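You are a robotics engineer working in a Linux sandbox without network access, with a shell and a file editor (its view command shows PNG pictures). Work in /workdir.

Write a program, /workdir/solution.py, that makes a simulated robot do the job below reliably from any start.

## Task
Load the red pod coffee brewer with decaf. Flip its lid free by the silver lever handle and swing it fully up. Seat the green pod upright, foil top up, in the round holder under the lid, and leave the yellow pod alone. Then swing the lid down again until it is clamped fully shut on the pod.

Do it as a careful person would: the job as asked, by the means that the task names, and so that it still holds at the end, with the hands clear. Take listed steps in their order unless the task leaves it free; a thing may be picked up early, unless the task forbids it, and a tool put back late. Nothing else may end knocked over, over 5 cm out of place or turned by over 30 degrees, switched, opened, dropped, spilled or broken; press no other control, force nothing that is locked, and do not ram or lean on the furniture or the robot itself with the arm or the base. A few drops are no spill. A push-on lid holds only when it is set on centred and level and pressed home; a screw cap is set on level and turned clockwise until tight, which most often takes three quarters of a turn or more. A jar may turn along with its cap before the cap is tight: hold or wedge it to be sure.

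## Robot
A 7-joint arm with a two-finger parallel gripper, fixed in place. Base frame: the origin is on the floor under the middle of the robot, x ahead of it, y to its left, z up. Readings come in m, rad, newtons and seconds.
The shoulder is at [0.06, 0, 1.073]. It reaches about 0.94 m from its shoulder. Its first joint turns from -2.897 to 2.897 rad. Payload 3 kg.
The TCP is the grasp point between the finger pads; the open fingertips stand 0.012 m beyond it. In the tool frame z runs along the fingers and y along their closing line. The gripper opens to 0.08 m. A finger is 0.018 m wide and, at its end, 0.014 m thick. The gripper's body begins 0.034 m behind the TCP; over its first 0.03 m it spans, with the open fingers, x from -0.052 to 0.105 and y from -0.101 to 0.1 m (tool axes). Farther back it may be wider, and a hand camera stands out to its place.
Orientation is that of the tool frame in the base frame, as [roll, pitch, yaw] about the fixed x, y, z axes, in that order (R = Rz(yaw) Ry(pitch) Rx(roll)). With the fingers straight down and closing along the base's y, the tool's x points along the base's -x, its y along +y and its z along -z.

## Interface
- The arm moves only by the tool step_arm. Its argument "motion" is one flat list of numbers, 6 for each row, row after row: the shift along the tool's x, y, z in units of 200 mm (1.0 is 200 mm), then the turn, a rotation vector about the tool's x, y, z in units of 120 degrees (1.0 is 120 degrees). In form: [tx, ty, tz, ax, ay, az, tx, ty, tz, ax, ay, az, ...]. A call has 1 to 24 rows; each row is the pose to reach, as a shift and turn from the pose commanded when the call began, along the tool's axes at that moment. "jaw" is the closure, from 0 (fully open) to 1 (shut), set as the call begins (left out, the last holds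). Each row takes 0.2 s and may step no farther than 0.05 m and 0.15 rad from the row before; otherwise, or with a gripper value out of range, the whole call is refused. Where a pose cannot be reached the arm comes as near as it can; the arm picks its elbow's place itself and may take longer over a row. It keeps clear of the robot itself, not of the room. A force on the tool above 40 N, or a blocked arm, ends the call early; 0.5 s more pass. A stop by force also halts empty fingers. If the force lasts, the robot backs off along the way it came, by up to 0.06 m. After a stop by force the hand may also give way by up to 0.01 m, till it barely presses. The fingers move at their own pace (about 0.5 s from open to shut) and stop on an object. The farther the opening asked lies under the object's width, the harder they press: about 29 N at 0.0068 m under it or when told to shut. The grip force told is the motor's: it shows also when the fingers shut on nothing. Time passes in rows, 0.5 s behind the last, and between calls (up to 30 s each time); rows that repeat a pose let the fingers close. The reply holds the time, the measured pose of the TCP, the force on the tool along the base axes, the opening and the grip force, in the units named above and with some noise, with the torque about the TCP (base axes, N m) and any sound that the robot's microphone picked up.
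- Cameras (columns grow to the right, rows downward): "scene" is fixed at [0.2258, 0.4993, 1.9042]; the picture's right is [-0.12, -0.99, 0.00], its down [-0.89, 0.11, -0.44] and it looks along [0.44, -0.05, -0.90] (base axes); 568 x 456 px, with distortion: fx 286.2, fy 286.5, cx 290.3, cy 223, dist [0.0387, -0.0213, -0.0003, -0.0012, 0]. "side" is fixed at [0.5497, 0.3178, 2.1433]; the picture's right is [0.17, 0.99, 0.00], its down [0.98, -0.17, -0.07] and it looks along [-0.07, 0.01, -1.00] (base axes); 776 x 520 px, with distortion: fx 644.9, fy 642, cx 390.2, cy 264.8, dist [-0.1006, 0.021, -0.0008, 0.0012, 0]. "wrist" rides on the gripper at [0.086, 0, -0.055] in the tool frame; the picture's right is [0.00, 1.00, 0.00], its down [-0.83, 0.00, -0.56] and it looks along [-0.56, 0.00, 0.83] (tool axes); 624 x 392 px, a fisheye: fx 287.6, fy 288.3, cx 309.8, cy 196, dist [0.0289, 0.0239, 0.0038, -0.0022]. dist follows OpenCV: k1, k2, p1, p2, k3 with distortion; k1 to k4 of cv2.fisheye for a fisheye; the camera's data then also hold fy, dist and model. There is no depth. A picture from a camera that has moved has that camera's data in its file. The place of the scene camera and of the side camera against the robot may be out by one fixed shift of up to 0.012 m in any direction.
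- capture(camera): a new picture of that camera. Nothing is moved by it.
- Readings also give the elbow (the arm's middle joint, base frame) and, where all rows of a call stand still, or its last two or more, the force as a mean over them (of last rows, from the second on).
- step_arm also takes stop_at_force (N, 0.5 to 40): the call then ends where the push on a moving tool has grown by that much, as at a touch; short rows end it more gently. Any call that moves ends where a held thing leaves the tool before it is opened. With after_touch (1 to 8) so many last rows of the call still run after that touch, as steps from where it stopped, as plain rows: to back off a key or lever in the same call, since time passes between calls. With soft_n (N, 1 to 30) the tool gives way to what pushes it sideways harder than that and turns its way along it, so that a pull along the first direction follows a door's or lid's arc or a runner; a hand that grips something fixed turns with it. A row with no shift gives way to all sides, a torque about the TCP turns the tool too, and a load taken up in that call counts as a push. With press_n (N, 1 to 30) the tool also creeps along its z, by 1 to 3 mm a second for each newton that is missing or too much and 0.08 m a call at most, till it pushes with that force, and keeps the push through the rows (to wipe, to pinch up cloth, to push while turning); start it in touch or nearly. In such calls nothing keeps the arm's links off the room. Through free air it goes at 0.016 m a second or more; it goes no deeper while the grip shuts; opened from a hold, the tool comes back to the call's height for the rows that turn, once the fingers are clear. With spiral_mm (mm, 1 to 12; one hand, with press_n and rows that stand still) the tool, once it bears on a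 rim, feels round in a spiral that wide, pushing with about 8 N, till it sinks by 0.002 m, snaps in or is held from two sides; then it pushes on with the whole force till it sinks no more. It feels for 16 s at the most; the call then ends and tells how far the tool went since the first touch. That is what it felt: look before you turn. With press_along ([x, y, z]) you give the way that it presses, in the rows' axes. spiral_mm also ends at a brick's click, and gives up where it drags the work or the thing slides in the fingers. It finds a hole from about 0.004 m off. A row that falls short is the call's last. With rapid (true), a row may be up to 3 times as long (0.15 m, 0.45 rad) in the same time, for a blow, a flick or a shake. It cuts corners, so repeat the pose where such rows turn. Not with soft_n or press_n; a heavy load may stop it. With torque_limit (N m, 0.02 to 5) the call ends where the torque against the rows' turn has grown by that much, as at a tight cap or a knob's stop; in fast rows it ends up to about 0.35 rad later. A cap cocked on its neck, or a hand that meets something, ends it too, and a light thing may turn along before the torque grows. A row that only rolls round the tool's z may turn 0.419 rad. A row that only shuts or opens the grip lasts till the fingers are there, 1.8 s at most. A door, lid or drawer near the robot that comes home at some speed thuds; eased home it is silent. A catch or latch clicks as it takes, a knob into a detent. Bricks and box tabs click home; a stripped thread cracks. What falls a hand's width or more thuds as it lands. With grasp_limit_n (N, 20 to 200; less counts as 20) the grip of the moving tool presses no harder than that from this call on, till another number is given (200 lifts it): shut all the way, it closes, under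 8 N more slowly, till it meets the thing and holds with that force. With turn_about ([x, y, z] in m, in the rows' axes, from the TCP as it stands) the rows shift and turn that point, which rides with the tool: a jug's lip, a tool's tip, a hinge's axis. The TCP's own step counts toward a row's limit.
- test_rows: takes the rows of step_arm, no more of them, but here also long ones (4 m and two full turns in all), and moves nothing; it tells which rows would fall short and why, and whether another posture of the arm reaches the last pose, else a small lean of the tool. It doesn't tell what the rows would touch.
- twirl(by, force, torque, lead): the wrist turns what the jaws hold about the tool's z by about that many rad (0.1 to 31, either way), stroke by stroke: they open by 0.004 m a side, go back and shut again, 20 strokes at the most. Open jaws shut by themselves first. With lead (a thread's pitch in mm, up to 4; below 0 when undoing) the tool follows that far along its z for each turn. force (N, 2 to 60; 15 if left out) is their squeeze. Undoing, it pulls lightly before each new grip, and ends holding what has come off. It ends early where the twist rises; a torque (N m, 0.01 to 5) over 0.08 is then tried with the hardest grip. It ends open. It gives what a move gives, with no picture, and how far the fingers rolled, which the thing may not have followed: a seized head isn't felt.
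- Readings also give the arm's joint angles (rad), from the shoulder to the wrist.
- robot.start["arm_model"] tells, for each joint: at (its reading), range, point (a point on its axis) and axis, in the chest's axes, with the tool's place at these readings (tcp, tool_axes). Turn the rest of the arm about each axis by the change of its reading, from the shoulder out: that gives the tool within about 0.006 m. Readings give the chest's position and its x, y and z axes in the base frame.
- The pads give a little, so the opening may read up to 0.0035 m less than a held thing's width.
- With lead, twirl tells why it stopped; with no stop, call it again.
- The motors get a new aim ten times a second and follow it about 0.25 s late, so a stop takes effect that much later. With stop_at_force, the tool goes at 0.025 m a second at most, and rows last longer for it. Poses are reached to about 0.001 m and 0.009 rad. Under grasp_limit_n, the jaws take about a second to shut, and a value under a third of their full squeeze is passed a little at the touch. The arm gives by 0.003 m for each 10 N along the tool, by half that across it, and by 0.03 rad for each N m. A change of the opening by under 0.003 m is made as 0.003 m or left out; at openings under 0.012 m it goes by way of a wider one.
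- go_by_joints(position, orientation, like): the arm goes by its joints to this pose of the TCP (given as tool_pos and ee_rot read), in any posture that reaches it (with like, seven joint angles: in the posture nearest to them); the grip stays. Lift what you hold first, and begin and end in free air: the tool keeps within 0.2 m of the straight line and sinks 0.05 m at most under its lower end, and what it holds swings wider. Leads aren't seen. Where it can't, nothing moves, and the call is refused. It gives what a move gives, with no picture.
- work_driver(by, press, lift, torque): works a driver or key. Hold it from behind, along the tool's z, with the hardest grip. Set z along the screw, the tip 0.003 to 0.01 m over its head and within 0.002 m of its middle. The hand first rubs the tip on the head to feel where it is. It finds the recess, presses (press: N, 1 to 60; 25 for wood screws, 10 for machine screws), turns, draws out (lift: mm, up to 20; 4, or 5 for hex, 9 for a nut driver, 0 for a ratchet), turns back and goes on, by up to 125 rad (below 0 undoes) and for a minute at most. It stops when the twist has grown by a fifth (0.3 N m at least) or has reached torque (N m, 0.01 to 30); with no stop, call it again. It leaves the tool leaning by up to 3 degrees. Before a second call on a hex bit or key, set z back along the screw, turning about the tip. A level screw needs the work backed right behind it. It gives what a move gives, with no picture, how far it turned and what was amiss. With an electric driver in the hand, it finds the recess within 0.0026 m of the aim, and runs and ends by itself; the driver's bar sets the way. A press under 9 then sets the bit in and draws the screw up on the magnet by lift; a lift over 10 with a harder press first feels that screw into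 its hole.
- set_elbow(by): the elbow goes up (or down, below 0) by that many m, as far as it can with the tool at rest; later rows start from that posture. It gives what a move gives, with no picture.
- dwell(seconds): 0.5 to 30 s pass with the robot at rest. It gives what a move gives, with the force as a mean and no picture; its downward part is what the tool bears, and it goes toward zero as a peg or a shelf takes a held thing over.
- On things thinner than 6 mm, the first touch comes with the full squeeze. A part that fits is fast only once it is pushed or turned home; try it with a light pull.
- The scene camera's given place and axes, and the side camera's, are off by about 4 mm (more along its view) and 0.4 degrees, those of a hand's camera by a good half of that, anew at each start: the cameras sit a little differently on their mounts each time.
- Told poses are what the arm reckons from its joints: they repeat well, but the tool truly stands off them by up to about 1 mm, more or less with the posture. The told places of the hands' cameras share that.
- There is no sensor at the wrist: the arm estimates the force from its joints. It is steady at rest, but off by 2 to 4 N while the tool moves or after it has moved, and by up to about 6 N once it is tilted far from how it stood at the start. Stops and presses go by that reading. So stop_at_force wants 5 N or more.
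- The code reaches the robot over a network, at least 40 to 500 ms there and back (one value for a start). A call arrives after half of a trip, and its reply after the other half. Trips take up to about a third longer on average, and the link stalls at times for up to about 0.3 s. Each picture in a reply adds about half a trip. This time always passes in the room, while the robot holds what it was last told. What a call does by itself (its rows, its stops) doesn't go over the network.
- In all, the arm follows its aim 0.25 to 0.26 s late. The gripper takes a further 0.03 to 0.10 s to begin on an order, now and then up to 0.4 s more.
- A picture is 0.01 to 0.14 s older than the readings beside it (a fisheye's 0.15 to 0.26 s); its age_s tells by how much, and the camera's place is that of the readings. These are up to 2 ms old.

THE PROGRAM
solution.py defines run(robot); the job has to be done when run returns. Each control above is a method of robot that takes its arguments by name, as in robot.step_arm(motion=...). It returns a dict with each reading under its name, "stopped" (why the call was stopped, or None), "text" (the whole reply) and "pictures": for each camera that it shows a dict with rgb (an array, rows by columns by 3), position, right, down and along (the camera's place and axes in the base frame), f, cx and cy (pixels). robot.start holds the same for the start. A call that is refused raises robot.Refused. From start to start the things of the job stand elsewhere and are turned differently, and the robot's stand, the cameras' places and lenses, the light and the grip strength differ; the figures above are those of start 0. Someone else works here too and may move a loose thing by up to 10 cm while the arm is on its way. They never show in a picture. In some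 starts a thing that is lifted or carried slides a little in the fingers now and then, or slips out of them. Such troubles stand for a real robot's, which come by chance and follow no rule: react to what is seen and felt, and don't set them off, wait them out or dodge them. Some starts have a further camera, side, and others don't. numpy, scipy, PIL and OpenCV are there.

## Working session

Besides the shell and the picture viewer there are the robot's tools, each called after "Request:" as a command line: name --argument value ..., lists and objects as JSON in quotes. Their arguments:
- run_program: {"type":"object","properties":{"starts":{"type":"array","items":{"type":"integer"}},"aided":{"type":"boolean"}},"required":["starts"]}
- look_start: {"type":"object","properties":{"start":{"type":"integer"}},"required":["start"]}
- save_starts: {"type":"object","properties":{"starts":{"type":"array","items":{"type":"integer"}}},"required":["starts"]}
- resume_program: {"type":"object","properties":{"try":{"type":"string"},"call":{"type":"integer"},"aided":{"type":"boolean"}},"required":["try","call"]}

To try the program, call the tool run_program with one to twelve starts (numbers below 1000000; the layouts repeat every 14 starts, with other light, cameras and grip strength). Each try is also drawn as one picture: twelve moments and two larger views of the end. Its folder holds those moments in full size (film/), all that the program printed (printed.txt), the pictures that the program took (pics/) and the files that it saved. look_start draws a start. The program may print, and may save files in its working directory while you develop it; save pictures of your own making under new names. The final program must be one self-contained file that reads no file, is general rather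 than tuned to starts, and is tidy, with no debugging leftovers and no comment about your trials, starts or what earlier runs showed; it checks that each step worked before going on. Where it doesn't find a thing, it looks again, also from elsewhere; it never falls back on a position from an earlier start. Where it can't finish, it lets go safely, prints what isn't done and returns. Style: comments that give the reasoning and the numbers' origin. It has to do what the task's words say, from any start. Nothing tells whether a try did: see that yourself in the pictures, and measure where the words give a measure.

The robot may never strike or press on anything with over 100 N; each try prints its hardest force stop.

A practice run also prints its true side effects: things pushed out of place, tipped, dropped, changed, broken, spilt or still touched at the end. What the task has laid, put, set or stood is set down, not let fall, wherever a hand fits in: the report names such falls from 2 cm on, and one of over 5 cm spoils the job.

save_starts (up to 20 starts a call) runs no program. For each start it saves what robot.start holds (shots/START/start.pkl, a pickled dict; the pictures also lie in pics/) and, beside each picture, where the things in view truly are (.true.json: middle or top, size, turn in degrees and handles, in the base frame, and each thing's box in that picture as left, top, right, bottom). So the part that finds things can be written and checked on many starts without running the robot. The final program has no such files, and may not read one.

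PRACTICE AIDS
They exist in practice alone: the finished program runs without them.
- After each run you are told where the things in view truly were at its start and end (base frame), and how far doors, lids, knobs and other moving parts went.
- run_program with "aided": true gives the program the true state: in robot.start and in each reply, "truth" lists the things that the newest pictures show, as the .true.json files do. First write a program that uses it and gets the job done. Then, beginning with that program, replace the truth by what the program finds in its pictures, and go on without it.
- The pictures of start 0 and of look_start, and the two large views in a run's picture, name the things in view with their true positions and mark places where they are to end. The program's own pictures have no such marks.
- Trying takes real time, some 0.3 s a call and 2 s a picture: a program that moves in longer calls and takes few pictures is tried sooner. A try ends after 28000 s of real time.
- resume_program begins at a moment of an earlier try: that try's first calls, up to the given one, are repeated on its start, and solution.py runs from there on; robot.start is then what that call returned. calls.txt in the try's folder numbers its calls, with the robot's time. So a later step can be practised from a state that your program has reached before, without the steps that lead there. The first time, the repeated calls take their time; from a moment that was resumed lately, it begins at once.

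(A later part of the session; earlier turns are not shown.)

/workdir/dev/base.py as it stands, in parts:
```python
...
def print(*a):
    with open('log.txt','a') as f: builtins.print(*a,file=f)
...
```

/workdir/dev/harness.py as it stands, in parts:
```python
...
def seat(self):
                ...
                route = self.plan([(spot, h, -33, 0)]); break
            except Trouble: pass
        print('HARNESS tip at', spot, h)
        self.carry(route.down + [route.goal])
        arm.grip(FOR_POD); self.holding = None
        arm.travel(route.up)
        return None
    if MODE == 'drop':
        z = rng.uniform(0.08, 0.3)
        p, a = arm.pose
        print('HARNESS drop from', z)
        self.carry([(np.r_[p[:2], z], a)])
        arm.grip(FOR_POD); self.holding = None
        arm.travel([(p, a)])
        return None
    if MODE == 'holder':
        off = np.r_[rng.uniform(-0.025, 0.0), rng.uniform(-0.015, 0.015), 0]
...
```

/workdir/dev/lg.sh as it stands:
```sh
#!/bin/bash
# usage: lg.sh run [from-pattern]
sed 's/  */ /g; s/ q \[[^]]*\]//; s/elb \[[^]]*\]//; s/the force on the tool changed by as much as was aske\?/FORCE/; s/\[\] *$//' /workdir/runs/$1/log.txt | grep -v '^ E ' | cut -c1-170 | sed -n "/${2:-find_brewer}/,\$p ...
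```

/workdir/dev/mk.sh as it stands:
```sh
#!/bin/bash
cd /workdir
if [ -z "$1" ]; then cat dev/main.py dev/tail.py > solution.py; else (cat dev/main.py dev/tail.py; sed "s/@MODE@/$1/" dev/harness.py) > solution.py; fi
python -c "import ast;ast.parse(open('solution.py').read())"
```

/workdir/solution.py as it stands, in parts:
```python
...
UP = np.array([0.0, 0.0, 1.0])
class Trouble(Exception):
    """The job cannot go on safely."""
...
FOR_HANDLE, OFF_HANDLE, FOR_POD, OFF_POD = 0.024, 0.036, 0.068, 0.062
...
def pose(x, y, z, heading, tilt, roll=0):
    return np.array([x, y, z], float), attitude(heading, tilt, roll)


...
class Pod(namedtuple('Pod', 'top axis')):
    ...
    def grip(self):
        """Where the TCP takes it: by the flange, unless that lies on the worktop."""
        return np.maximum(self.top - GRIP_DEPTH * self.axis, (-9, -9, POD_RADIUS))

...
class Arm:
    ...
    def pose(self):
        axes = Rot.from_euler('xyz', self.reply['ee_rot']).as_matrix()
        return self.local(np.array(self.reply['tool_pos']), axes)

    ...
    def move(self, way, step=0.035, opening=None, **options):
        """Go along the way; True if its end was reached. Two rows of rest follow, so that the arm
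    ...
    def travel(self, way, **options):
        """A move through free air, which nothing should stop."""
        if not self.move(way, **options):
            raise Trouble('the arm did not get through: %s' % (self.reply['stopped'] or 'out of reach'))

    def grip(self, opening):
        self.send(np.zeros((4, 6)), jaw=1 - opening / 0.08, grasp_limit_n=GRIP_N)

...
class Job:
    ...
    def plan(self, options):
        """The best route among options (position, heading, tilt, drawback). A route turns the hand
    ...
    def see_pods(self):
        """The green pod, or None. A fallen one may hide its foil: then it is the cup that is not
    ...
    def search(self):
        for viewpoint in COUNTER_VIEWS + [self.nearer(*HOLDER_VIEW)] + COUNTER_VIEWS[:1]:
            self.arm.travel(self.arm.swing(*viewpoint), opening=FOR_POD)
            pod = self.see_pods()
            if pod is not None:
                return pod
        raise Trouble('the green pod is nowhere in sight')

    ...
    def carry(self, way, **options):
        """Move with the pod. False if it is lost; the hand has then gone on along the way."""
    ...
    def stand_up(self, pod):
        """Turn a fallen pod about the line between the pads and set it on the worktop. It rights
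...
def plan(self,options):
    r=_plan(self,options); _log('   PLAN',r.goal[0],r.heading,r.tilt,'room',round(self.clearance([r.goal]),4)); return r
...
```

```bash
cd /workdir; dev/lg.sh 016_start1 measure_holder | grep -v "find_pods \(yellow\|cream\)" | cut -c1-165 | sed -n '1,200p' | grep -v "^ *$" | awk 'NR<=110'
```

```text
measure_holder/load_pod t=53.2 p [-0.112 0.0006 0.4254] F [-0.6 1.2 -0.1] w 0.0677  
 FIT measure_holder not red [0. 0.] -> [-0.0007 -0.0002] [0.61]
search/load_pod t=55.8 p [-0.2199 0.1498 0.3599] F [-1.4 0.1 -1. ] w 0.0677  
 FIT find_pods green [-0.2908 0.1576 0.041 0. 0. 0. ] -> [-0.2908 0.1579 0.041 -0.0001 0. -0.1361] [1.]
 PLAN [-0.2908 0.1579 0.035 ] 30 26.251439724521198 room 0.019
pick_up/load_pod t=60.7 p [-0.2924 0.1582 0.1001] F [0.3 0.6 0.9] w 0.0677  
 FIT find_pods green [-0.2957 0.1567 0.041 0. 0. 0. ] -> [-0.2925 0.1586 0.0409 -0.0012 -0.0035 0.0552] [1.]
 FIT find_pods green [-0.2733 0.1702 0.0235 0. 0. 0. ] -> [-0.2678 0.1723 0.0235 0.0005 -0.0007 0.0184] [0.19]
pick_up/load_pod t=64.8 p [-0.2918 0.1589 0.0345] F [0.7 0.3 0.1] w 0.0677  
grip/pick_up t=67.5 p [-0.2918 0.1589 0.0347] F [0.4 1.1 0.1] w 0.0458  
carry/pick_up t=69.0 p [-0.2907 0.1572 0.0995] F [ 0.8 0.9 -0.4] w 0.0319  stopped in row 4: the held thing left the tool; the commanded pose is 
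grip/carry t=70.5 p [-0.2911 0.157 0.0993] F [ 0.3 0.6 -1.4] w 0.0  
carry/pick_up t=71.8 p [-0.2909 0.1582 0.1007] F [0. 0.3 0.4] w 0.0684  
carry/pick_up t=73.2 p [-0.2905 0.1584 0.0996] F [-0.5 0.6 -0.3] w 0.0684  
carry/pick_up t=76.5 p [-0.2909 0.1587 0.3605] F [ 0.4 0.8 -0.6] w 0.0684  
search/load_pod t=79.0 p [-0.2204 0.15 0.3591] F [-1.4 1.6 -1.4] w 0.0684  
 FIT find_pods green [-0.2949 0.1598 0.041 0. 0. 0. ] -> [-0.2948 0.16 0.041 -0. -0. -0.1389] [1.]
 PLAN [-0.2948 0.16 0.035 ] 30 26.251439724521198 room 0.019
pick_up/load_pod t=83.9 p [-0.2947 0.1595 0.1004] F [-0.4 1.2 -0.4] w 0.0684  
 FIT find_pods green [-0.2998 0.1585 0.041 0. 0. 0. ] -> [-0.2967 0.1605 0.0409 0.0005 -0.0046 -0.0969] [1.]
 FIT find_pods green [-0.2781 0.1721 0.0235 0. 0. 0. ] -> [-0.2737 0.1749 0.0235 0.0005 -0.0008 0.0202] [0.2]
pick_up/load_pod t=88.1 p [-0.296 0.1606 0.035 ] F [-0.8 1.4 -0.1] w 0.0684  
grip/pick_up t=90.8 p [-0.296 0.1606 0.035 ] F [-0.8 1.4 0. ] w 0.0458  
carry/pick_up t=92.5 p [-0.295 0.1599 0.0996] F [-1.5 2.5 -1.3] w 0.0458  
carry/pick_up t=93.8 p [-0.2947 0.1598 0.0996] F [-1.3 2.8 -1. ] w 0.0458  
carry/pick_up t=97.1 p [-0.2964 0.1594 0.3599] F [ 0.1 2.5 -1.5] w 0.0458  
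 PLAN [-0.1963 0.1903 0.05 ] 29.323393740356124 -33 room 0.0159
carry/seat t=100.1 p [-0.1958 0.1905 0.3603] F [-1.2 -0.5 0.2] w 0.0458  
carry/seat t=103.2 p [-0.1972 0.1908 0.1145] F [-0.1 -1.6 -1. ] w 0.0458  
carry/seat t=104.5 p [-0.1961 0.1909 0.1155] F [-1.3 -0.6 -1.5] w 0.0458  
carry/seat t=106.2 p [-0.1961 0.1897 0.0493] F [-1.3 -0.2 -0.9] w 0.0458  
grip/seat t=108.0 p [-0.1961 0.1897 0.0494] F [-1.4 -0.3 -0.7] w 0.0679  
seat/load_pod t=111.1 p [-0.1961 0.191 0.3602] F [-0.8 -0.4 -0.9] w 0.0679  
search/load_pod t=113.4 p [-0.2204 0.1496 0.3599] F [-1.2 -0.4 -0.7] w 0.0679  
 PLAN [-0.171 0.2038 0.0235] 29.490659393320918 -35 room 0.0085
pick_up/stand_up t=118.2 p [-0.1704 0.2045 0.0889] F [-0.4 -1.2 0. ] w 0.0679  
pick_up/stand_up t=122.4 p [-0.1702 0.2049 0.0235] F [-1.2 -0.8 0.2] w 0.0679  
grip/pick_up t=125.2 p [-0.1703 0.2052 0.0235] F [-1.3 0.3 0. ] w 0.0458  
carry/pick_up t=126.9 p [-0.1706 0.2038 0.0881] F [-0.4 0. -0.5] w 0.0458  
carry/pick_up t=128.2 p [-0.1705 0.2037 0.0881] F [-0.6 0.1 -0.4] w 0.0458  
carry/pick_up t=131.5 p [-0.1728 0.2034 0.3602] F [-0.2 -0.8 0.8] w 0.0458  
 PLAN [-0.17 0.1 0.035] 0 30.0 room 0.0119
carry/put_down t=134.8 p [-0.1699 0.0997 0.3604] F [1.6 0.6 0.3] w 0.0458  
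carry/put_down t=138.1 p [-0.1695 0.1003 0.0996] F [-0.1 0.7 0.8] w 0.0458  
carry/put_down t=139.4 p [-0.1695 0.1003 0.0997] F [0.4 0.7 0.6] w 0.0458  
put_down/stand_up t=143.1 p [-0.1699 0.1001 0.0397] F [0.4 0.8 0.8] w 0.0458  stopped in row 15: FORCE 
grip/put_down t=144.8 p [-0.1705 0.1002 0.0395] F [0.7 0.6 0.4] w 0.0679  
put_down/stand_up t=148.9 p [-0.17 0.0988 0.3598] F [0.5 0.5 0. ] w 0.0679  
search/load_pod t=151.2 p [-0.2199 0.1506 0.361 ] F [-0.5 -0.2 -0.5] w 0.0679  
 FIT find_pods green [-0.1823 0.0994 0.041 0. 0. 0. ] -> [-0.1816 0.0992 0.041 0.0005 0.0007 -0.1067] [1.]
 PLAN [-0.1816 0.0992 0.035 ] 0 26.251439724521198 room 0.019
pick_up/load_pod t=155.7 p [-0.1817 0.0985 0.0996] F [0.1 1.6 0. ] w 0.0679  
 FIT find_pods green [-0.1864 0.1003 0.041 0. 0. 0. ] -> [-0.1827 0.1005 0.041 -0.0025 -0.0038 -0.0501] [1.]
 FIT find_pods green [-0.1605 0.1012 0.0235 0. 0. 0. ] -> [-0.1551 0.1009 0.0235 0.0001 -0.0009 0.0347] [0.2]
pick_up/load_pod t=159.7 p [-0.1824 0.1004 0.0346] F [1.2 1.2 1.3] w 0.0679  
grip/pick_up t=162.4 p [-0.1825 0.1003 0.035 ] F [1.6 1.1 1.5] w 0.0458  
carry/pick_up t=164.2 p [-0.182 0.0992 0.0996] F [-0.6 0.8 -2. ] w 0.0458  
carry/pick_up t=165.5 p [-0.1811 0.0996 0.0994] F [ 0. 1.3 -0.4] w 0.0458  
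carry/pick_up t=168.8 p [-0.1828 0.0992 0.3603] F [ 0.2 0.8 -0.7] w 0.0458  
carry/seat t=170.5 p [-0.1698 0.0496 0.371 ] F [-0.1 1.5 -1.7] w 0.0458  
carry/seat t=173.5 p [0.0001 0.0003 0.3704] F [ 1.1 1.1 -0.6] w 0.0379  stopped in row 10: the held thing left the tool; the commanded pose is 
grip/carry t=175.0 p [0.0001 0.0003 0.3704] F [ 1. 1. -0.8] w 0.006  
carry/seat t=176.3 p [-0.0001 -0.0003 0.3711] F [ 0.2 1.1 -0.1] w 0.0682  
search/load_pod t=179.1 p [-0.2203 0.1497 0.3602] F [ 0.2 -0.8 0.1] w 0.0682  
search/load_pod t=183.6 p [-0.1801 0.2201 0.3795] F [-1.2 0.1 -0.2] w 0.0682  
search/load_pod t=189.6 p [-0.1979 0.0455 0.3808] F [ 0.5 1.6 -0.9] w 0.0682  
search/load_pod t=191.1 p [-0.2001 0.0305 0.3804] F [0.1 1.4 0.4] w 0.0682  
 FIT find_pods green [-0.0037 0.0036 0.322 0. 0. 0. ] -> [-0.0017 0.0045 0.3224 -0.0125 -0.0126 -0.0068] [0.97]
lid_angle/shut_lid t=197.0 p [-0.1867 0.0026 0.4897] F [ 0.7 0.4 -0.9] w 0.0682  
lid_angle/shut_lid t=198.5 p [-0.1856 0.0005 0.5 ] F [ 1.6 1.4 -0.9] w 0.0682  
 FIT fit_lid red [94. 0. 0. 0.] -> [94.9246 0. -0. -0.0004] [0.34]
swing_lid/shut_lid t=201.2 p [ 0.0123 -0.0013 0.5086] F [1.3 1.6 0.6] w 0.0281  
swing_lid/shut_lid t=204.2 p [ 0.053 -0.0003 0.4876] F [0.9 1.6 0.4] w 0.024  
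grip/swing_lid t=206.5 p [0.0523 0.0001 0.4879] F [1. 1. 3.5] w 0.0118  
swing_lid/shut_lid t=214.9 p [-0.0798 0.0002 0.3809] F [1.7 2. 1.4] w 0.0115  
swing_lid/shut_lid t=218.6 p [-0.0886 0.0002 0.3159] F [3.9 0.9 1.9] w 0.0118  
swing_lid/shut_lid t=221.3 p [-0.0867 0.0002 0.3029] F [ 1. -0.1 3.2] w 0.0118  stopped in row 10: FORCE ['heard: click']
grip/let_go_of_handle t=222.9 p [-0.0868 0.0003 0.3029] F [ 1. -0.1 2.5] w 0.0238  
let_go_of_handle/swing_lid t=224.2 p [-0.0923 -0.0002 0.3085] F [2.9 1.2 0.2] w 0.0238  
let_go_of_handle/swing_lid t=225.9 p [-0.1224 0.0007 0.3382] F [1.6 1.6 0.6] w 0.0358  
lid_angle/shut_lid t=228.0 p [-0.1862 0.0001 0.4996] F [ 0.1 0.5 -1.3] w 0.0358  
 FIT fit_lid red [0. 0. 0. 0.] -> [-0.0828 0.0007 0.0013 -0.0835] [0.22 0.83 0.83]
```

```bash
cd /workdir; sed -i 's/z = rng.uniform(0.08, 0.3)/z = rng.uniform(0.2, 0.36)/' dev/harness.py; dev/mk.sh drop
```

```text
(no output)
```

Request:
run_program --starts '[0,5,8,13]' --aided true

```text
start 0: the program ran to its end; ended at 142 s after 67 calls; force stops 0; side effects: none; picture: runs/017_start0/film.png
truly, at the start (base frame, m): brewer lid middle [0.625, 0.378, 1.213], turned to -0.0 degrees (shut 0.0, open 95.0); decaf pod middle [0.473, 0.422, 0.92], turned -50.0 degrees; brewer pod holder top [0.63, 0.383, 1.179], turned -45.0 degrees; back window middle [0.638, 0.005, 1.315], slid to 0.0 (shut 0.0, open 0.36); back window lock middle [0.631, -0.001, 1.573], turned to 0.0 degrees (shut 0.0, open 100.0)
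truly, at the end (base frame, m): brewer lid middle [0.625, 0.378, 1.213], turned to -0.0 degrees (shut 0.0, open 95.0); decaf pod middle [0.631, 0.384, 1.201], turned -50.0 degrees; brewer pod holder top [0.63, 0.383, 1.179], turned -45.0 degrees; back window middle [0.638, 0.005, 1.315], slid to 0.0 (shut 0.0, open 0.36); small cup button middle [0.702, 0.497, 1.214], slid to -0.0 (shut 0.0, open 0.004); large cup button middle [0.745, 0.455, 1.214], slid to -0.0 (shut 0.0, open 0.004); back window lock middle [0.631, -0.001, 1.573], turned to 0.0 degrees (shut 0.0, open 100.0); pod coffee brewer middle [0.696, 0.448, 1.055], turned -45.0 degrees
truly, parts that move: brewer lid turns from 0 (shut) to 95 (open) degrees: -0 at the start, -0 to 95 on the way, -0 at the end; back window slides from 0 (shut) to 360 (open) mm: 0 at the start, 0 to 0 on the way, 0 at the end; back window lock turns from 0 (shut) to 100 (open) degrees: 0 at the start, 0 to 0 on the way, 0 at the end; small cup button slides from 0 (shut) to 4 (open) mm: -0 at the start, -0 to -0 on the way, -0 at the end; large cup button slides from 0 (shut) to 4 (open) mm: -0 at the start, -0 to -0 on the way, -0 at the end
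The lid is up, at 94.5 degrees.
HARNESS drop from 0.33506125320464764
The pod is seated, 0.5 mm off centre.
The lid is shut, at 0.2 degrees.
The brewer is loaded with the decaf pod and shut.

start 5: the program ran to its end; ended at 78 s after 38 calls; force stops 0; side effects: pod tipped; pod was dropped, not set down; picture: runs/017_start5/film.png
truly, at the start (base frame, m): brewer lid middle [0.709, -0.175, 1.213], turned to -0.0 degrees (shut 0.0, open 95.0); decaf pod middle [0.641, 0.152, 0.92], turned -45.0 degrees
truly, at the end (base frame, m): brewer lid middle [0.782, -0.175, 1.307], turned to 93.7 degrees (shut 0.0, open 95.0); decaf pod middle [0.699, -0.052, 0.92], turned -38.0 degrees; brewer pod holder top [0.716, -0.175, 1.179], turned -90.0 degrees; breakfast blend pod middle [0.48, 0.12, 0.92], turned 180.0 degrees; small cup button middle [0.848, -0.145, 1.214], slid to -0.0 (shut 0.0, open 0.004); large cup button middle [0.848, -0.205, 1.214], slid to -0.0 (shut 0.0, open 0.004); pod coffee brewer middle [0.809, -0.175, 1.055], turned -90.0 degrees; back window middle [0.455, -0.448, 1.315], slid to 0.0 (shut 0.0, open 0.36); sugar jar lid middle [0.845, 0.1, 1.055], turned -180.0 degrees
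truly, parts that move: brewer lid turns from 0 (shut) to 95 (open) degrees: -0 at the start, -0 to 95 on the way, 93.7 at the end; back window slides from 0 (shut) to 360 (open) mm: 0 at the start, 0 to 0 on the way, 0 at the end; back window lock turns from 0 (shut) to 100 (open) degrees: 0 at the start, 0 to 0 on the way, 0 at the end; small cup button slides from 0 (shut) to 4 (open) mm: -0 at the start, -0 to -0 on the way, -0 at the end; large cup button slides from 0 (shut) to 4 (open) mm: -0 at the start, -0 to -0 on the way, -0 at the end
The lid is up, at 93.8 degrees.
HARNESS drop from 0.2583848242369979
The pod leans by 80 degrees.
Not done: seating the green pod, shutting the lid (there is no room for the hand at the pod).

start 8: the program ran to its end; ended at 257 s after 109 calls; force stops 0; side effects: none; picture: runs/017_start8/film.png
truly, at the start (base frame, m): brewer lid middle [0.59, 0.413, 1.213], turned to -0.0 degrees (shut 0.0, open 95.0); decaf pod middle [0.305, 0.436, 0.92], turned 4.0 degrees; brewer pod holder top [0.595, 0.418, 1.179], turned -45.0 degrees
truly, at the end (base frame, m): brewer lid middle [0.59, 0.413, 1.213], turned to -0.0 degrees (shut 0.0, open 95.0); decaf pod middle [0.596, 0.419, 1.201], turned 88.0 degrees; brewer pod holder top [0.595, 0.418, 1.179], turned -45.0 degrees; small cup button middle [0.667, 0.532, 1.214], slid to -0.0 (shut 0.0, open 0.004); large cup button middle [0.709, 0.49, 1.214], slid to -0.0 (shut 0.0, open 0.004); back window middle [0.603, 0.04, 1.315], slid to 0.0 (shut 0.0, open 0.36); pod coffee brewer middle [0.66, 0.484, 1.055], turned -45.0 degrees
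truly, parts that move: brewer lid turns from 0 (shut) to 95 (open) degrees: -0 at the start, -0 to 95 on the way, -0 at the end; back window slides from 0 (shut) to 360 (open) mm: 0 at the start, 0 to 0 on the way, 0 at the end; small cup button slides from 0 (shut) to 4 (open) mm: -0 at the start, -0 to -0 on the way, -0 at the end; large cup button slides from 0 (shut) to 4 (open) mm: -0 at the start, -0 to -0 on the way, -0 at the end
The lid is up, at 94.6 degrees.
HARNESS drop from 0.2931672833302014
The pod leans by 80 degrees.
The pod has slipped out of the fingers.
The pod leans by 80 degrees.
The pod is seated, 0.7 mm off centre.
The lid is shut, at -0.2 degrees.
The brewer is loaded with the decaf pod and shut.

start 13: the program ran to its end; ended at 312 s after 141 calls; force stops 0; side effects: none; picture: runs/017_start13/film.png
truly, at the start (base frame, m): brewer lid middle [0.225, 0.659, 1.213], turned to -0.0 degrees (shut 0.0, open 95.0); decaf pod middle [0.055, 0.437, 0.92], turned 166.0 degrees; brewer pod holder top [0.225, 0.666, 1.179], turned 0.0 degrees; back window lock middle [0.497, 0.395, 1.573], turned to 0.0 degrees (shut 0.0, open 100.0); back window middle [0.498, 0.405, 1.315], slid to 0.0 (shut 0.0, open 0.36)
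truly, at the end (base frame, m): brewer lid middle [0.225, 0.659, 1.213], turned to -0.0 degrees (shut 0.0, open 95.0); decaf pod middle [0.225, 0.668, 1.201], turned 62.0 degrees; brewer pod holder top [0.225, 0.666, 1.179], turned 0.0 degrees; back window middle [0.498, 0.405, 1.315], slid to 0.0 (shut 0.0, open 0.36); large cup button middle [0.255, 0.798, 1.214], slid to -0.0 (shut 0.0, open 0.004); small cup button middle [0.195, 0.798, 1.214], slid to -0.0 (shut 0.0, open 0.004); back window lock middle [0.497, 0.395, 1.573], turned to 0.0 degrees (shut 0.0, open 100.0); pod coffee brewer middle [0.225, 0.759, 1.055], turned 0.0 degrees
truly, parts that move: brewer lid turns from 0 (shut) to 95 (open) degrees: -0 at the start, -0 to 95 on the way, -0 at the end; back window lock turns from 0 (shut) to 100 (open) degrees: 0 at the start, 0 to 0 on the way, 0 at the end; back window slides from 0 (shut) to 360 (open) mm: 0 at the start, 0 to 0 on the way, 0 at the end; small cup button slides from 0 (shut) to 4 (open) mm: -0 at the start, -0 to -0 on the way, -0 at the end; large cup button slides from 0 (shut) to 4 (open) mm: -0 at the start, -0 to -0 on the way, -0 at the end
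The lid is up, at 94.9 degrees.
The pod has slipped out of the fingers.
The pod leans by 80 degrees.
The pod has slipped out of the fingers.
The pod leans by 80 degrees.
The pod has slipped out of the fingers.
HARNESS drop from 0.3230109920186369
The pod leans by 80 degrees.
The pod is not as it was seen before.
The pod leans by 80 degrees.
The pod is not as it was seen before.
The pod leans by 80 degrees.
The pod is seated, 0.7 mm off centre.
The lid is shut, at 0.3 degrees.
The brewer is loaded with the decaf pod and shut.
```

```bash
cd /workdir; grep -l "slipped\|slid by" runs/*/printed.txt; grep -c "left the tool" runs/*/log.txt | grep -v ":0"; ls -d runs/*_start13 runs/*_start1 runs/*_start8; dev/lg.sh 017_start13 measure_holder | grep -v "find_pods \(yellow\|cream\)" | grep -v FIT | cut -c1-135 | awk 'NR<=125'
```

```text
runs/016_start1/printed.txt
runs/017_start13/printed.txt
runs/017_start8/printed.txt
runs/010_start21/log.txt:1
runs/013_start12/log.txt:1
runs/016_start1/log.txt:2
runs/017_start13/log.txt:3
runs/017_start8/log.txt:1
runs/005_start1
runs/006_start13
runs/006_start8
runs/008_start13
runs/008_start8
runs/011_start1
runs/012_start1
runs/015_start1
runs/016_start1
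runs/017_start13
runs/017_start8
measure_holder/load_pod t=52.5 p [-0.0525 -0.0002 0.4242] F [ 0.4 -0.1 1.1] w 0.0675  
search/load_pod t=55.2 p [-0.2204 0.1498 0.3614] F [1.6 0.6 0.9] w 0.0675  
 PLAN [-0.2297 0.17 0.035 ] 15 22.0 room 0.0205
pick_up/load_pod t=59.6 p [-0.2291 0.1712 0.0994] F [0.6 1.4 0. ] w 0.0675  
pick_up/load_pod t=63.6 p [-0.2307 0.1705 0.0358] F [1.8 0.6 1.3] w 0.0675  
grip/pick_up t=65.8 p [-0.2307 0.1705 0.0348] F [1.8 0.4 1.6] w 0.0459  
carry/pick_up t=67.2 p [-0.2295 0.1703 0.1008] F [1.4 0.3 0.2] w 0.0343  stopped in row 5: the held thing left the tool; the commanded 
grip/carry t=68.7 p [-0.2295 0.1704 0.1009] F [1.2 0.2 0.1] w 0.0  
carry/pick_up t=69.9 p [-0.23 0.1697 0.0996] F [ 2. -0.7 1.9] w 0.0678  
carry/pick_up t=71.2 p [-0.23 0.1697 0.0996] F [ 1.9 -0.7 1.9] w 0.0678  
carry/pick_up t=74.5 p [-0.2296 0.1701 0.3604] F [1.4 0.1 0.7] w 0.0678  
search/load_pod t=76.5 p [-0.2198 0.1494 0.3606] F [-0.4 -0.1 -0.1] w 0.0678  
 PLAN [-0.2717 0.1397 0.0235] 33.97393868239854 25 room 0.0088
pick_up/stand_up t=81.9 p [-0.2725 0.1404 0.0881] F [-0.6 0.2 0.7] w 0.0678  
pick_up/stand_up t=86.0 p [-0.271 0.1394 0.0241] F [ 1.4 -0.4 0.2] w 0.0678  
grip/pick_up t=88.2 p [-0.271 0.1394 0.024 ] F [ 1.4 -0.3 0.2] w 0.0459  
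carry/pick_up t=89.9 p [-0.2712 0.1393 0.0879] F [-0.2 0. -0.3] w 0.0459  
carry/pick_up t=91.2 p [-0.2721 0.1398 0.0886] F [ 1.1 0.5 -0.2] w 0.0459  
carry/pick_up t=94.5 p [-0.2718 0.1388 0.3598] F [ 1.4 -0.8 -0.5] w 0.0459  
 PLAN [-0.17 0.2 0.035] 0 -35.0 room 0.02
carry/put_down t=97.8 p [-0.1698 0.2005 0.3607] F [-1.4 -0.4 0.1] w 0.0459  
carry/put_down t=101.0 p [-0.1708 0.1998 0.1005] F [ 1.1 -2. 0.4] w 0.0459  
carry/put_down t=102.3 p [-0.1699 0.1995 0.1002] F [ 0.8 -0.4 -1.1] w 0.0459  
put_down/stand_up t=105.8 p [-0.1697 0.2003 0.04 ] F [ 0.5 -0.3 1. ] w 0.0459  stopped in row 14: FORCE 
grip/put_down t=107.5 p [-0.1697 0.2003 0.0401] F [ 0.8 -0.5 0.1] w 0.0678  
put_down/stand_up t=111.6 p [-0.1709 0.1984 0.3597] F [ 0.2 -1.6 0.4] w 0.0678  
search/load_pod t=113.5 p [-0.22 0.1504 0.36 ] F [-0.1 -0.8 0. ] w 0.0678  
 PLAN [-0.1511 0.1986 0.035 ] 0 22.0 room 0.0199
pick_up/load_pod t=117.8 p [-0.1516 0.1975 0.1001] F [0.4 0.3 0.9] w 0.0678  
pick_up/load_pod t=121.8 p [-0.1513 0.1995 0.0346] F [ 2.1 -0. 1. ] w 0.0678  
grip/pick_up t=124.2 p [-0.1513 0.1995 0.0346] F [ 2. -0. 1.] w 0.0462  
carry/pick_up t=126.1 p [-0.1517 0.1988 0.1003] F [1.9 0.6 1. ] w 0.0224  stopped in row 5: the held thing left the tool; the commanded
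grip/carry t=127.6 p [-0.1517 0.1987 0.1004] F [1.9 0.7 1.1] w 0.0  
carry/pick_up t=128.9 p [-0.1511 0.1985 0.0991] F [1. 0.1 0. ] w 0.0683  
carry/pick_up t=130.2 p [-0.1702 0.1982 0.1004] F [ 2. -0.5 0.3] w 0.0683  
carry/pick_up t=133.4 p [-0.17 0.1992 0.3598] F [1.8 0.3 1. ] w 0.0683  
search/load_pod t=135.5 p [-0.2198 0.1499 0.3607] F [ 0.9 -1.3 0.1] w 0.0683  
 PLAN [-0.1474 0.2427 0.0235] 85.89189832512696 -20 room 0.0035
pick_up/stand_up t=141.4 p [-0.1486 0.2425 0.0878] F [-0.2 1. 1.4] w 0.0683  
pick_up/stand_up t=145.4 p [-0.1465 0.2425 0.0234] F [0.8 0.5 1.3] w 0.0683  
grip/pick_up t=147.9 p [-0.1463 0.2428 0.0235] F [0. 0.3 1. ] w 0.0459  
carry/pick_up t=149.4 p [-0.1478 0.2428 0.089 ] F [ 1.1 -0.3 1.6] w 0.0284  stopped in row 5: the held thing left the tool; the command
grip/carry t=150.8 p [-0.1478 0.2427 0.0891] F [ 1. -0.3 1.7] w 0.0  
carry/pick_up t=152.1 p [-0.1478 0.2427 0.0888] F [ 1.7 -0.3 1.1] w 0.0683  
carry/pick_up t=153.4 p [-0.1689 0.2424 0.0877] F [ 0.9 -0.1 1.2] w 0.0683  
carry/pick_up t=156.7 p [-0.1714 0.2428 0.36 ] F [ 1.2 -0.7 1.1] w 0.0683  
search/load_pod t=160.1 p [-0.2202 0.1504 0.36 ] F [ 0.2 -0.6 -0.8] w 0.0683  
 PLAN [-0.1469 0.2803 0.035 ] 120 22.0 room 0.0205
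pick_up/load_pod t=166.1 p [-0.1703 0.2794 0.2299] F [ 1. -0.6 -0.9] w 0.0683  
pick_up/load_pod t=168.2 p [-0.147 0.2805 0.0992] F [-0.1 -2.4 -1.4] w 0.0683  
pick_up/load_pod t=172.1 p [-0.1448 0.279 0.0354] F [ 0.6 -0.6 0.7] w 0.0683  
grip/pick_up t=174.4 p [-0.1448 0.279 0.0355] F [ 0.6 -0.6 0.7] w 0.0456  
carry/pick_up t=176.1 p [-0.1466 0.28 0.0997] F [ 0.2 -2. -0.2] w 0.0456  
carry/pick_up t=177.5 p [-0.1699 0.2809 0.1003] F [ 1.2 -0.7 -1.8] w 0.0456  
carry/pick_up t=180.8 p [-0.169 0.2792 0.3592] F [ 1. -0.7 -1.8] w 0.0456  
carry/seat t=182.2 p [-0.1692 0.2795 0.3235] F [-0. -1.3 0.8] w 0.0456  
grip/seat t=183.9 p [-0.1692 0.2795 0.3235] F [-0. -1.3 1. ] w 0.0678  ['heard: thud']
seat/load_pod t=185.4 p [-0.1689 0.2793 0.3593] F [-0.8 -1. 0.4] w 0.0678  
search/load_pod t=190.1 p [-0.2204 0.1493 0.3596] F [ 0.9 -0.8 1.6] w 0.0678  
 PLAN [-0.1168 0.3009 0.0235] 19.948039004358506 -35 room 0.0085
pick_up/stand_up t=194.8 p [-0.1172 0.3015 0.0879] F [ 0.9 -1.1 1. ] w 0.0678  
pick_up/stand_up t=198.5 p [-0.1697 0.3004 0.3607] F [-0.9 -1.9 -0.2] w 0.0678  
search/load_pod t=200.6 p [-0.2205 0.1501 0.3594] F [ 0.5 -2.3 -0.3] w 0.0678  
 PLAN [-0.1164 0.3006 0.0235] 22.439166073927684 -35 room 0.0085
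pick_up/stand_up t=205.3 p [-0.117 0.2997 0.0875] F [ 1.7 -1.3 -0.3] w 0.0678  
pick_up/stand_up t=209.0 p [-0.1694 0.3 0.3608] F [ 1.4 -2.2 0. ] w 0.0678  
search/load_pod t=211.0 p [-0.2206 0.1504 0.3601] F [ 0.6 -0.5 -0.3] w 0.0678  
 PLAN [-0.1167 0.3007 0.0235] 19.08325089148158 -35 room 0.0085
pick_up/stand_up t=215.8 p [-0.1173 0.3009 0.0887] F [ 0.5 -1.6 0.3] w 0.0678  
pick_up/stand_up t=219.8 p [-0.1156 0.3021 0.0234] F [0.9 0.2 0.8] w 0.0678  
grip/pick_up t=222.3 p [-0.1156 0.3021 0.0234] F [0.8 0.2 0.9] w 0.0459  
carry/pick_up t=224.0 p [-0.1175 0.3005 0.0883] F [-0.2 -1.9 0.2] w 0.0459  
carry/pick_up t=225.7 p [-0.1699 0.3005 0.0883] F [ 0.9 -0.1 0.9] w 0.0459  
carry/pick_up t=228.9 p [-0.1696 0.2997 0.3602] F [-0. -1. -0.6] w 0.0459  
 PLAN [-0.17 0.1 0.035] 0 30.0 room 0.0119
carry/put_down t=232.2 p [-0.17 0.1001 0.3599] F [ 2.3 -0.8 -0.2] w 0.0459  
carry/put_down t=235.5 p [-0.1702 0.1007 0.0994] F [ 2.7 -0.1 0.7] w 0.0459  
carry/put_down t=236.8 p [-0.1699 0.1009 0.1007] F [ 3.6 -0.1 1.2] w 0.0459  
put_down/stand_up t=240.3 p [-0.1695 0.0998 0.04 ] F [0.9 0.6 2.7] w 0.0459  stopped in row 14: FORCE 
grip/put_down t=242.0 p [-0.1694 0.0999 0.0401] F [2.4 0.8 0.3] w 0.0678  
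put_down/stand_up t=246.1 p [-0.1717 0.1012 0.3603] F [3. 0.9 1. ] w 0.0678  
search/load_pod t=248.3 p [-0.2195 0.1501 0.3605] F [0.9 0.2 1.1] w 0.0678  
 PLAN [-0.1871 0.0967 0.035 ] 0 22.0 room 0.0205
pick_up/load_pod t=252.7 p [-0.1872 0.0972 0.099 ] F [ 1.4 -1.1 1.3] w 0.0678  
pick_up/load_pod t=256.6 p [-0.1871 0.0976 0.0352] F [ 0.6 -0.3 0.3] w 0.0678  
grip/pick_up t=258.9 p [-0.1871 0.0975 0.0354] F [1. 0.3 2.9] w 0.0459  
carry/pick_up t=260.6 p [-0.1878 0.0966 0.0992] F [ 2.7 -0.6 -0.3] w 0.0459  
carry/pick_up t=261.9 p [-0.1868 0.0964 0.1 ] F [ 3. -1.1 0.2] w 0.0459  
carry/pick_up t=265.1 p [-0.186 0.0971 0.3598] F [ 1.7 -0.8 1.2] w 0.0459  
carry/seat t=266.8 p [-0.1702 0.0502 0.3712] F [ 2.1 -0.6 0.2] w 0.0459  
carry/seat t=269.5 p [-0.0002 -0.0003 0.3702] F [2.9 0.5 0.7] w 0.0459  
carry/seat t=271.0 p [-0. 0. 0.3456] F [ 2. -0.9 1.5] w 0.0459  
seat/seat t=273.8 p [0.0001 0.0004 0.3164] F [ 1.9 -0.6 1.8] w 0.0459  stopped in row 11: FORCE 
grip/seat t=275.5 p [0.0001 0.0004 0.3164] F [ 2. -0.7 1.1] w 0.0618  
seat/seat t=277.4 p [0.0006 0. 0.3706] F [ 2.2 -0.7 -0.3] w 0.0618  
seat/seat t=279.0 p [-0.0523 0.0003 0.425 ] F [ 2.3 -1.1 1.7] w 0.0678  
lid_angle/shut_lid t=283.0 p [-0.1279 0.0003 0.5004] F [ 3.1 -1.3 2.2] w 0.0678  
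swing_lid/shut_lid t=285.4 p [0.0156 0.0002 0.5142] F [2.6 1.4 2. ] w 0.0259  
swing_lid/shut_lid t=288.3 p [0.0532 0.0002 0.4876] F [3. 0.5 1.8] w 0.023  
grip/swing_lid t=290.2 p [0.0533 0.0003 0.4887] F [3.2 0.8 4.2] w 0.0119  
swing_lid/shut_lid t=298.5 p [-0.0801 0.0002 0.3797] F [3.5 2.7 2.2] w 0.0116  
swing_lid/shut_lid t=302.2 p [-0.089 0.0002 0.3175] F [3.6 3.8 2.5] w 0.0116  
swing_lid/shut_lid t=304.8 p [-0.0868 -0.0002 0.3025] F [2.4 0.1 2.8] w 0.0116  stopped in row 9: FORCE ['heard: click']
grip/let_go_of_handle t=306.4 p [-0.0868 -0.0002 0.3025] F [ 1.5 -2.2 0.7] w 0.0235  
let_go_of_handle/swing_lid t=307.7 p [-0.0918 -0.0001 0.308 ] F [ 1.9 -1.7 0.3] w 0.0235  
let_go_of_handle/swing_lid t=309.4 p [-0.1232 -0.0004 0.3371] F [2.4 0.5 1.3] w 0.0356  
lid_angle/shut_lid t=311.5 p [-0.127 -0.0004 0.5007] F [ 0.6 -2.3 0.9] w 0.0356  
```

```bash
cd /workdir; for r in 008 010 011 012 015 016 017; do echo $r $(cat runs/${r}_*/log.txt | grep -E "^(send2/)?grip/?(pick_up|fetch|load_pod|take)?" | grep -o "w 0.04[0-9]*" | sort | uniq -c | tr -s ' ' | tr '\n' ','); done; grep -n "POD_HEIGHT =\|GRIP_DEPTH =\|GRIP_N =" dev/main_v1.py; cat runs/017_start13/calls.txt | sed -n 20,26p | cut -c1-400
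cat > dev/lifts.py <<'E'


# ---- practice: repeated lifts at two grip depths
def load_pod(self):
    global GRIP_DEPTH
    arm = self.arm
    pod = None
    for k in range(14):
        pod = pod or self.search()
        GRIP_DEPTH = (0.006, 0.001)[k % 2]
        if not pod.upright:
            pod = self.stand_up(pod); continue
        route = self.plan((pod.grip, h, 22, 0) for h in sorted(range(-120, 211, 15), key=abs))
        arm.travel(route.down[-1:] if k and abs(arm.pose[0][2] - 0.1) < 0.02 else route.down, opening=FOR_POD)
        now = self.see_pods() or pod
        arm.move([(now.grip, route.goal[1])], step=0.01, stop_at_force=7)
        arm.grip(0); self.holding = 'pod'; w = arm.width
        ok = self.carry(route.up[:1]) and self.carry(route.up[:1])
        print('LIFT', k, GRIP_DEPTH, w, arm.width, ok)
        if ok:
            arm.move([(now.grip + 0.002 * UP, route.goal[1])], step=0.02)
            arm.grip(FOR_POD); self.holding = None
            arm.travel(route.up[:1]); pod = now
        else:
            arm.travel(route.up); pod = None
    raise Trouble('data only')
Job.load_pod = load_pod
Job.open_lid = lambda self, a: None
E
dev/mk.sh; cat dev/lifts.py >> solution.py
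```

```text
008
010 1 w 0.0458, 1 w 0.0459, 2 w 0.046, 1 w 0.0462, 1 w 0.0463, 1 w 0.0464,
011 2 w 0.0457, 2 w 0.0458, 4 w 0.046, 2 w 0.0461, 2 w 0.0462, 1 w 0.0464,
012 3 w 0.0458, 3 w 0.0459, 2 w 0.046, 4 w 0.0461, 2 w 0.0462, 2 w 0.0464,
015 1 w 0.0458, 2 w 0.0461,
016 7 w 0.0458, 1 w 0.0459, 5 w 0.0461,
017 1 w 0.0456, 5 w 0.0459, 8 w 0.046, 1 w 0.0462,
75:POD_HEIGHT = 0.0415
105:GRIP_N = 20  # the gentlest squeeze there is: the pod is a thin cup
117:GRIP_DEPTH = 0.006  # the flange lies on the pads and the fingertips stay over the holder's rim
20 46.0 s step_arm
21 48.1 s step_arm
22 48.3 s capture
23 52.5 s step_arm
24 52.6 s capture
25 55.2 s step_arm
26 55.4 s capture
```

Request:
run_program --starts '[13,0,1,4]' --aided true

```text
start 13: the program ran to its end; ended at 251 s after 139 calls; force stops 0; side effects: none; picture: runs/018_start13/film.png
truly, at the start (base frame, m): brewer lid middle [0.225, 0.659, 1.213], turned to -0.0 degrees (shut 0.0, open 95.0); decaf pod middle [0.055, 0.437, 0.92], turned 166.0 degrees; brewer pod holder top [0.225, 0.666, 1.179], turned 0.0 degrees; back window lock middle [0.497, 0.395, 1.573], turned to 0.0 degrees (shut 0.0, open 100.0); back window middle [0.498, 0.405, 1.315], slid to 0.0 (shut 0.0, open 0.36)
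truly, at the end (base frame, m): brewer lid middle [0.225, 0.659, 1.213], turned to -0.0 degrees (shut 0.0, open 95.0); decaf pod middle [0.068, 0.454, 0.92], turned 168.0 degrees; brewer pod holder top [0.225, 0.666, 1.179], turned 0.0 degrees; breakfast blend pod middle [-0.07, 0.43, 0.92], turned -90.0 degrees; pod coffee brewer middle [0.225, 0.759, 1.055], turned 0.0 degrees; sugar jar lid middle [-0.05, 0.795, 1.055], turned -90.0 degrees; mercury glass sugar jar middle [-0.05, 0.795, 0.965], turned -90.0 degrees; small cup button middle [0.195, 0.798, 1.214], slid to -0.0 (shut 0.0, open 0.004); plug middle [-0.21, 0.784, 0.916], turned 0.0 degrees; large cup button middle [0.255, 0.798, 1.214], slid to -0.0 (shut 0.0, open 0.004)
truly, parts that move: brewer lid turns from 0 (shut) to 95 (open) degrees: -0 at the start, -0 to -0 on the way, -0 at the end; back window lock turns from 0 (shut) to 100 (open) degrees: 0 at the start, 0 to 0 on the way, 0 at the end; back window slides from 0 (shut) to 360 (open) mm: 0 at the start, 0 to 0 on the way, 0 at the end; small cup button slides from 0 (shut) to 4 (open) mm: -0 at the start, -0 to -0 on the way, -0 at the end; large cup button slides from 0 (shut) to 4 (open) mm: -0 at the start, -0 to -0 on the way, -0 at the end
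LIFT 0 0.006 0.0459 0.0459 True
LIFT 1 0.001 0.0456 0.0456 True
LIFT 2 0.006 0.0459 0.0459 True
LIFT 3 0.001 0.0459 0.0459 True
LIFT 4 0.006 0.0459 0.0459 True
LIFT 5 0.001 0.0459 0.0459 True
LIFT 6 0.006 0.0459 0.0459 True
LIFT 7 0.001 0.0459 0.0459 True
LIFT 8 0.006 0.0459 0.0459 True
LIFT 9 0.001 0.0456 0.0456 True
LIFT 10 0.006 0.0459 0.0459 True
LIFT 11 0.001 0.0459 0.0459 True
LIFT 12 0.006 0.0459 0.0459 True
LIFT 13 0.001 0.0456 0.0456 True
Not done: seating the green pod, shutting the lid (data only).

start 0: the program ran to its end; ended at 245 s after 139 calls; force stops 0; side effects: none; picture: runs/018_start0/film.png
truly, at the start (base frame, m): brewer lid middle [0.625, 0.378, 1.213], turned to -0.0 degrees (shut 0.0, open 95.0); decaf pod middle [0.473, 0.422, 0.92], turned -50.0 degrees; brewer pod holder top [0.63, 0.383, 1.179], turned -45.0 degrees; back window middle [0.638, 0.005, 1.315], slid to 0.0 (shut 0.0, open 0.36); back window lock middle [0.631, -0.001, 1.573], turned to 0.0 degrees (shut 0.0, open 100.0)
truly, at the end (base frame, m): brewer lid middle [0.625, 0.378, 1.213], turned to -0.0 degrees (shut 0.0, open 95.0); decaf pod middle [0.477, 0.428, 0.92], turned -49.0 degrees; brewer pod holder top [0.63, 0.383, 1.179], turned -45.0 degrees; pod coffee brewer middle [0.696, 0.448, 1.055], turned -45.0 degrees; breakfast blend pod middle [0.255, 0.424, 0.92], turned -135.0 degrees; sugar jar lid middle [0.527, 0.668, 1.055], turned -135.0 degrees; mercury glass sugar jar middle [0.527, 0.668, 0.965], turned -135.0 degrees; small cup button middle [0.702, 0.497, 1.214], slid to -0.0 (shut 0.0, open 0.004); brewer water tank middle [0.789, 0.541, 1.032], turned -45.0 degrees; pod coffee brewer cord middle [0.586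, 0.738, 0.93]; large cup button middle [0.745, 0.455, 1.214], slid to -0.0 (shut 0.0, open 0.004); plug middle [0.406, 0.774, 0.916], turned -45.0 degrees; pod coffee brewer plug middle [0.505, 0.844, 1.08], turned -45.0 degrees
truly, parts that move: brewer lid turns from 0 (shut) to 95 (open) degrees: -0 at the start, -0 to -0 on the way, -0 at the end; back window slides from 0 (shut) to 360 (open) mm: 0 at the start, 0 to 0 on the way, 0 at the end; back window lock turns from 0 (shut) to 100 (open) degrees: 0 at the start, 0 to 0 on the way, 0 at the end; small cup button slides from 0 (shut) to 4 (open) mm: -0 at the start, -0 to -0 on the way, -0 at the end; large cup button slides from 0 (shut) to 4 (open) mm: -0 at the start, -0 to -0 on the way, -0 at the end
LIFT 0 0.006 0.046 0.046 True
LIFT 1 0.001 0.046 0.046 True
LIFT 2 0.006 0.0462 0.0462 True
LIFT 3 0.001 0.046 0.046 True
LIFT 4 0.006 0.0462 0.0462 True
LIFT 5 0.001 0.046 0.046 True
LIFT 6 0.006 0.0462 0.0462 True
LIFT 7 0.001 0.046 0.046 True
LIFT 8 0.006 0.0462 0.0462 True
LIFT 9 0.001 0.046 0.046 True
LIFT 10 0.006 0.0462 0.0462 True
LIFT 11 0.001 0.046 0.046 True
LIFT 12 0.006 0.046 0.046 True
LIFT 13 0.001 0.046 0.046 True
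Not done: seating the green pod, shutting the lid (data only).

start 1: the program ran to its end; ended at 312 s after 153 calls; force stops 0; side effects: none; picture: runs/018_start1/film.png
truly, at the start (base frame, m): brewer lid middle [0.696, 0.378, 1.213], turned to -0.0 degrees (shut 0.0, open 95.0); decaf pod middle [0.383, 0.288, 0.92], turned 47.0 degrees
truly, at the end (base frame, m): brewer lid middle [0.696, 0.378, 1.213], turned to -0.0 degrees (shut 0.0, open 95.0); decaf pod middle [0.475, 0.324, 0.921], turned 100.0 degrees; brewer pod holder top [0.701, 0.383, 1.179], turned -45.0 degrees; small cup button middle [0.773, 0.497, 1.214], slid to -0.0 (shut 0.0, open 0.004); large cup button middle [0.815, 0.455, 1.214], slid to -0.0 (shut 0.0, open 0.004); back window middle [0.709, 0.005, 1.315], slid to 0.0 (shut 0.0, open 0.36); pod coffee brewer middle [0.766, 0.448, 1.055], turned -45.0 degrees; breakfast blend pod middle [0.325, 0.424, 0.92], turned -135.0 degrees; sugar jar lid middle [0.598, 0.668, 1.055], turned -135.0 degrees
truly, parts that move: brewer lid turns from 0 (shut) to 95 (open) degrees: -0 at the start, -0 to -0 on the way, -0 at the end; back window slides from 0 (shut) to 360 (open) mm: 0 at the start, 0 to 0 on the way, 0 at the end; back window lock turns from 0 (shut) to 100 (open) degrees: 0 at the start, 0 to 0 on the way, 0 at the end; small cup button slides from 0 (shut) to 4 (open) mm: -0 at the start, -0 to -0 on the way, -0 at the end; large cup button slides from 0 (shut) to 4 (open) mm: -0 at the start, -0 to -0 on the way, -0 at the end; corner drawer slides from 0 (shut) to 368 (open) mm: 0 at the start, 0 to 0 on the way, 0 at the end
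LIFT 0 0.006 0.0458 0.0458 True
LIFT 1 0.001 0.0456 0.0456 True
LIFT 2 0.006 0.0458 0.0458 True
LIFT 3 0.001 0.0458 0.0458 True
LIFT 4 0.006 0.0458 0.0458 True
LIFT 5 0.001 0.0458 0.0458 True
LIFT 6 0.006 0.0458 0.0458 True
LIFT 7 0.001 0.0458 0.0458 True
LIFT 8 0.006 0.0458 0.0458 True
LIFT 9 0.001 0.0456 0.0458 True
The pod has slipped out of the fingers.
LIFT 10 0.006 0.0458 0.0679 False
The pod has slipped out of the fingers.
LIFT 12 0.006 0.0458 0.0682 False
Not done: seating the green pod, shutting the lid (data only).

start 4: the program ran to its end; ended at 265 s after 140 calls; force stops 0; side effects: none; picture: runs/018_start4/film.png
truly, at the start (base frame, m): brewer lid middle [0.625, 0.378, 1.213], turned to -0.0 degrees (shut 0.0, open 95.0); decaf pod middle [0.348, 0.286, 0.92], turned -97.0 degrees; brewer pod holder top [0.63, 0.383, 1.179], turned -45.0 degrees; back window lock middle [0.631, -0.001, 1.573], turned to 0.0 degrees (shut 0.0, open 100.0); back window middle [0.638, 0.005, 1.315], slid to 0.0 (shut 0.0, open 0.36)
truly, at the end (base frame, m): brewer lid middle [0.625, 0.378, 1.213], turned to -0.0 degrees (shut 0.0, open 95.0); decaf pod middle [0.344, 0.273, 0.92], turned -108.0 degrees; brewer pod holder top [0.63, 0.383, 1.179], turned -45.0 degrees; breakfast blend pod middle [0.255, 0.424, 0.92], turned -135.0 degrees; pod coffee brewer middle [0.696, 0.448, 1.055], turned -45.0 degrees; sugar jar lid middle [0.527, 0.668, 1.055], turned -135.0 degrees; mercury glass sugar jar middle [0.527, 0.668, 0.965], turned -135.0 degrees
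truly, parts that move: brewer lid turns from 0 (shut) to 95 (open) degrees: -0 at the start, -0 to -0 on the way, -0 at the end; back window lock turns from 0 (shut) to 100 (open) degrees: 0 at the start, 0 to 0 on the way, 0 at the end; back window slides from 0 (shut) to 360 (open) mm: 0 at the start, 0 to 0 on the way, 0 at the end; small cup button slides from 0 (shut) to 4 (open) mm: -0 at the start, -0 to -0 on the way, -0 at the end; large cup button slides from 0 (shut) to 4 (open) mm: -0 at the start, -0 to -0 on the way, -0 at the end
LIFT 0 0.006 0.046 0.046 True
LIFT 1 0.001 0.046 0.046 True
LIFT 2 0.006 0.046 0.046 True
LIFT 3 0.001 0.046 0.046 True
LIFT 4 0.006 0.046 0.046 True
LIFT 5 0.001 0.046 0.046 True
LIFT 6 0.006 0.046 0.046 True
LIFT 7 0.001 0.046 0.0456 True
The pod has slipped out of the fingers.
LIFT 8 0.006 0.046 0.0676 False
LIFT 9 0.001 0.046 0.046 True
LIFT 10 0.006 0.046 0.046 True
LIFT 11 0.001 0.046 0.046 True
LIFT 12 0.006 0.0464 0.0464 True
LIFT 13 0.001 0.046 0.046 True
Not done: seating the green pod, shutting the lid (data only).
```

```bash
cd /workdir; sed -i 's/(0.006, 0.001)\[k % 2\]/(0.0072, 0.002)[k % 2]/' dev/lifts.py; dev/mk.sh; cat dev/lifts.py >> solution.py; grep -B2 -A1 "left the tool" runs/018_start*/log.txt | grep -v " E \[" | sed 's/  */ /g; s/ q \[[^]]*\]//; s/elb \[[^]]*\]//' | cut -c1-170
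```

```text
runs/018_start1/log.txt-grip/load_pod t=202.4 p [-0.2921 0.1585 0.035 ] F [0.2 1.1 1.1] w 0.0458  []
runs/018_start1/log.txt:carry/load_pod t=203.8 p [-0.292 0.1583 0.0999] F [-1.1 1.1 -1. ] w 0.0338  stopped in row 5: the held thing left the tool; the commanded pose is 
--
runs/018_start1/log.txt-grip/load_pod t=266.6 p [-0.1746 0.1009 0.0355] F [ 0.2 1.6 -0.1] w 0.0458  []
runs/018_start1/log.txt:carry/load_pod t=268.1 p [-0.1741 0.0994 0.0997] F [ 0.9 1.3 -0.7] w 0.0346  stopped in row 5: the held thing left the tool; the commanded pose is
--
runs/018_start4/log.txt-grip/load_pod t=167.2 p [-0.2551 0.1305 0.0354] F [ 1.9 -0.6 2.2] w 0.046  []
runs/018_start4/log.txt:carry/load_pod t=168.7 p [-0.2587 0.1317 0.0999] F [ 2.5 -0.1 -1.8] w 0.0319  stopped in row 5: the held thing left the tool; the commanded pose i
```

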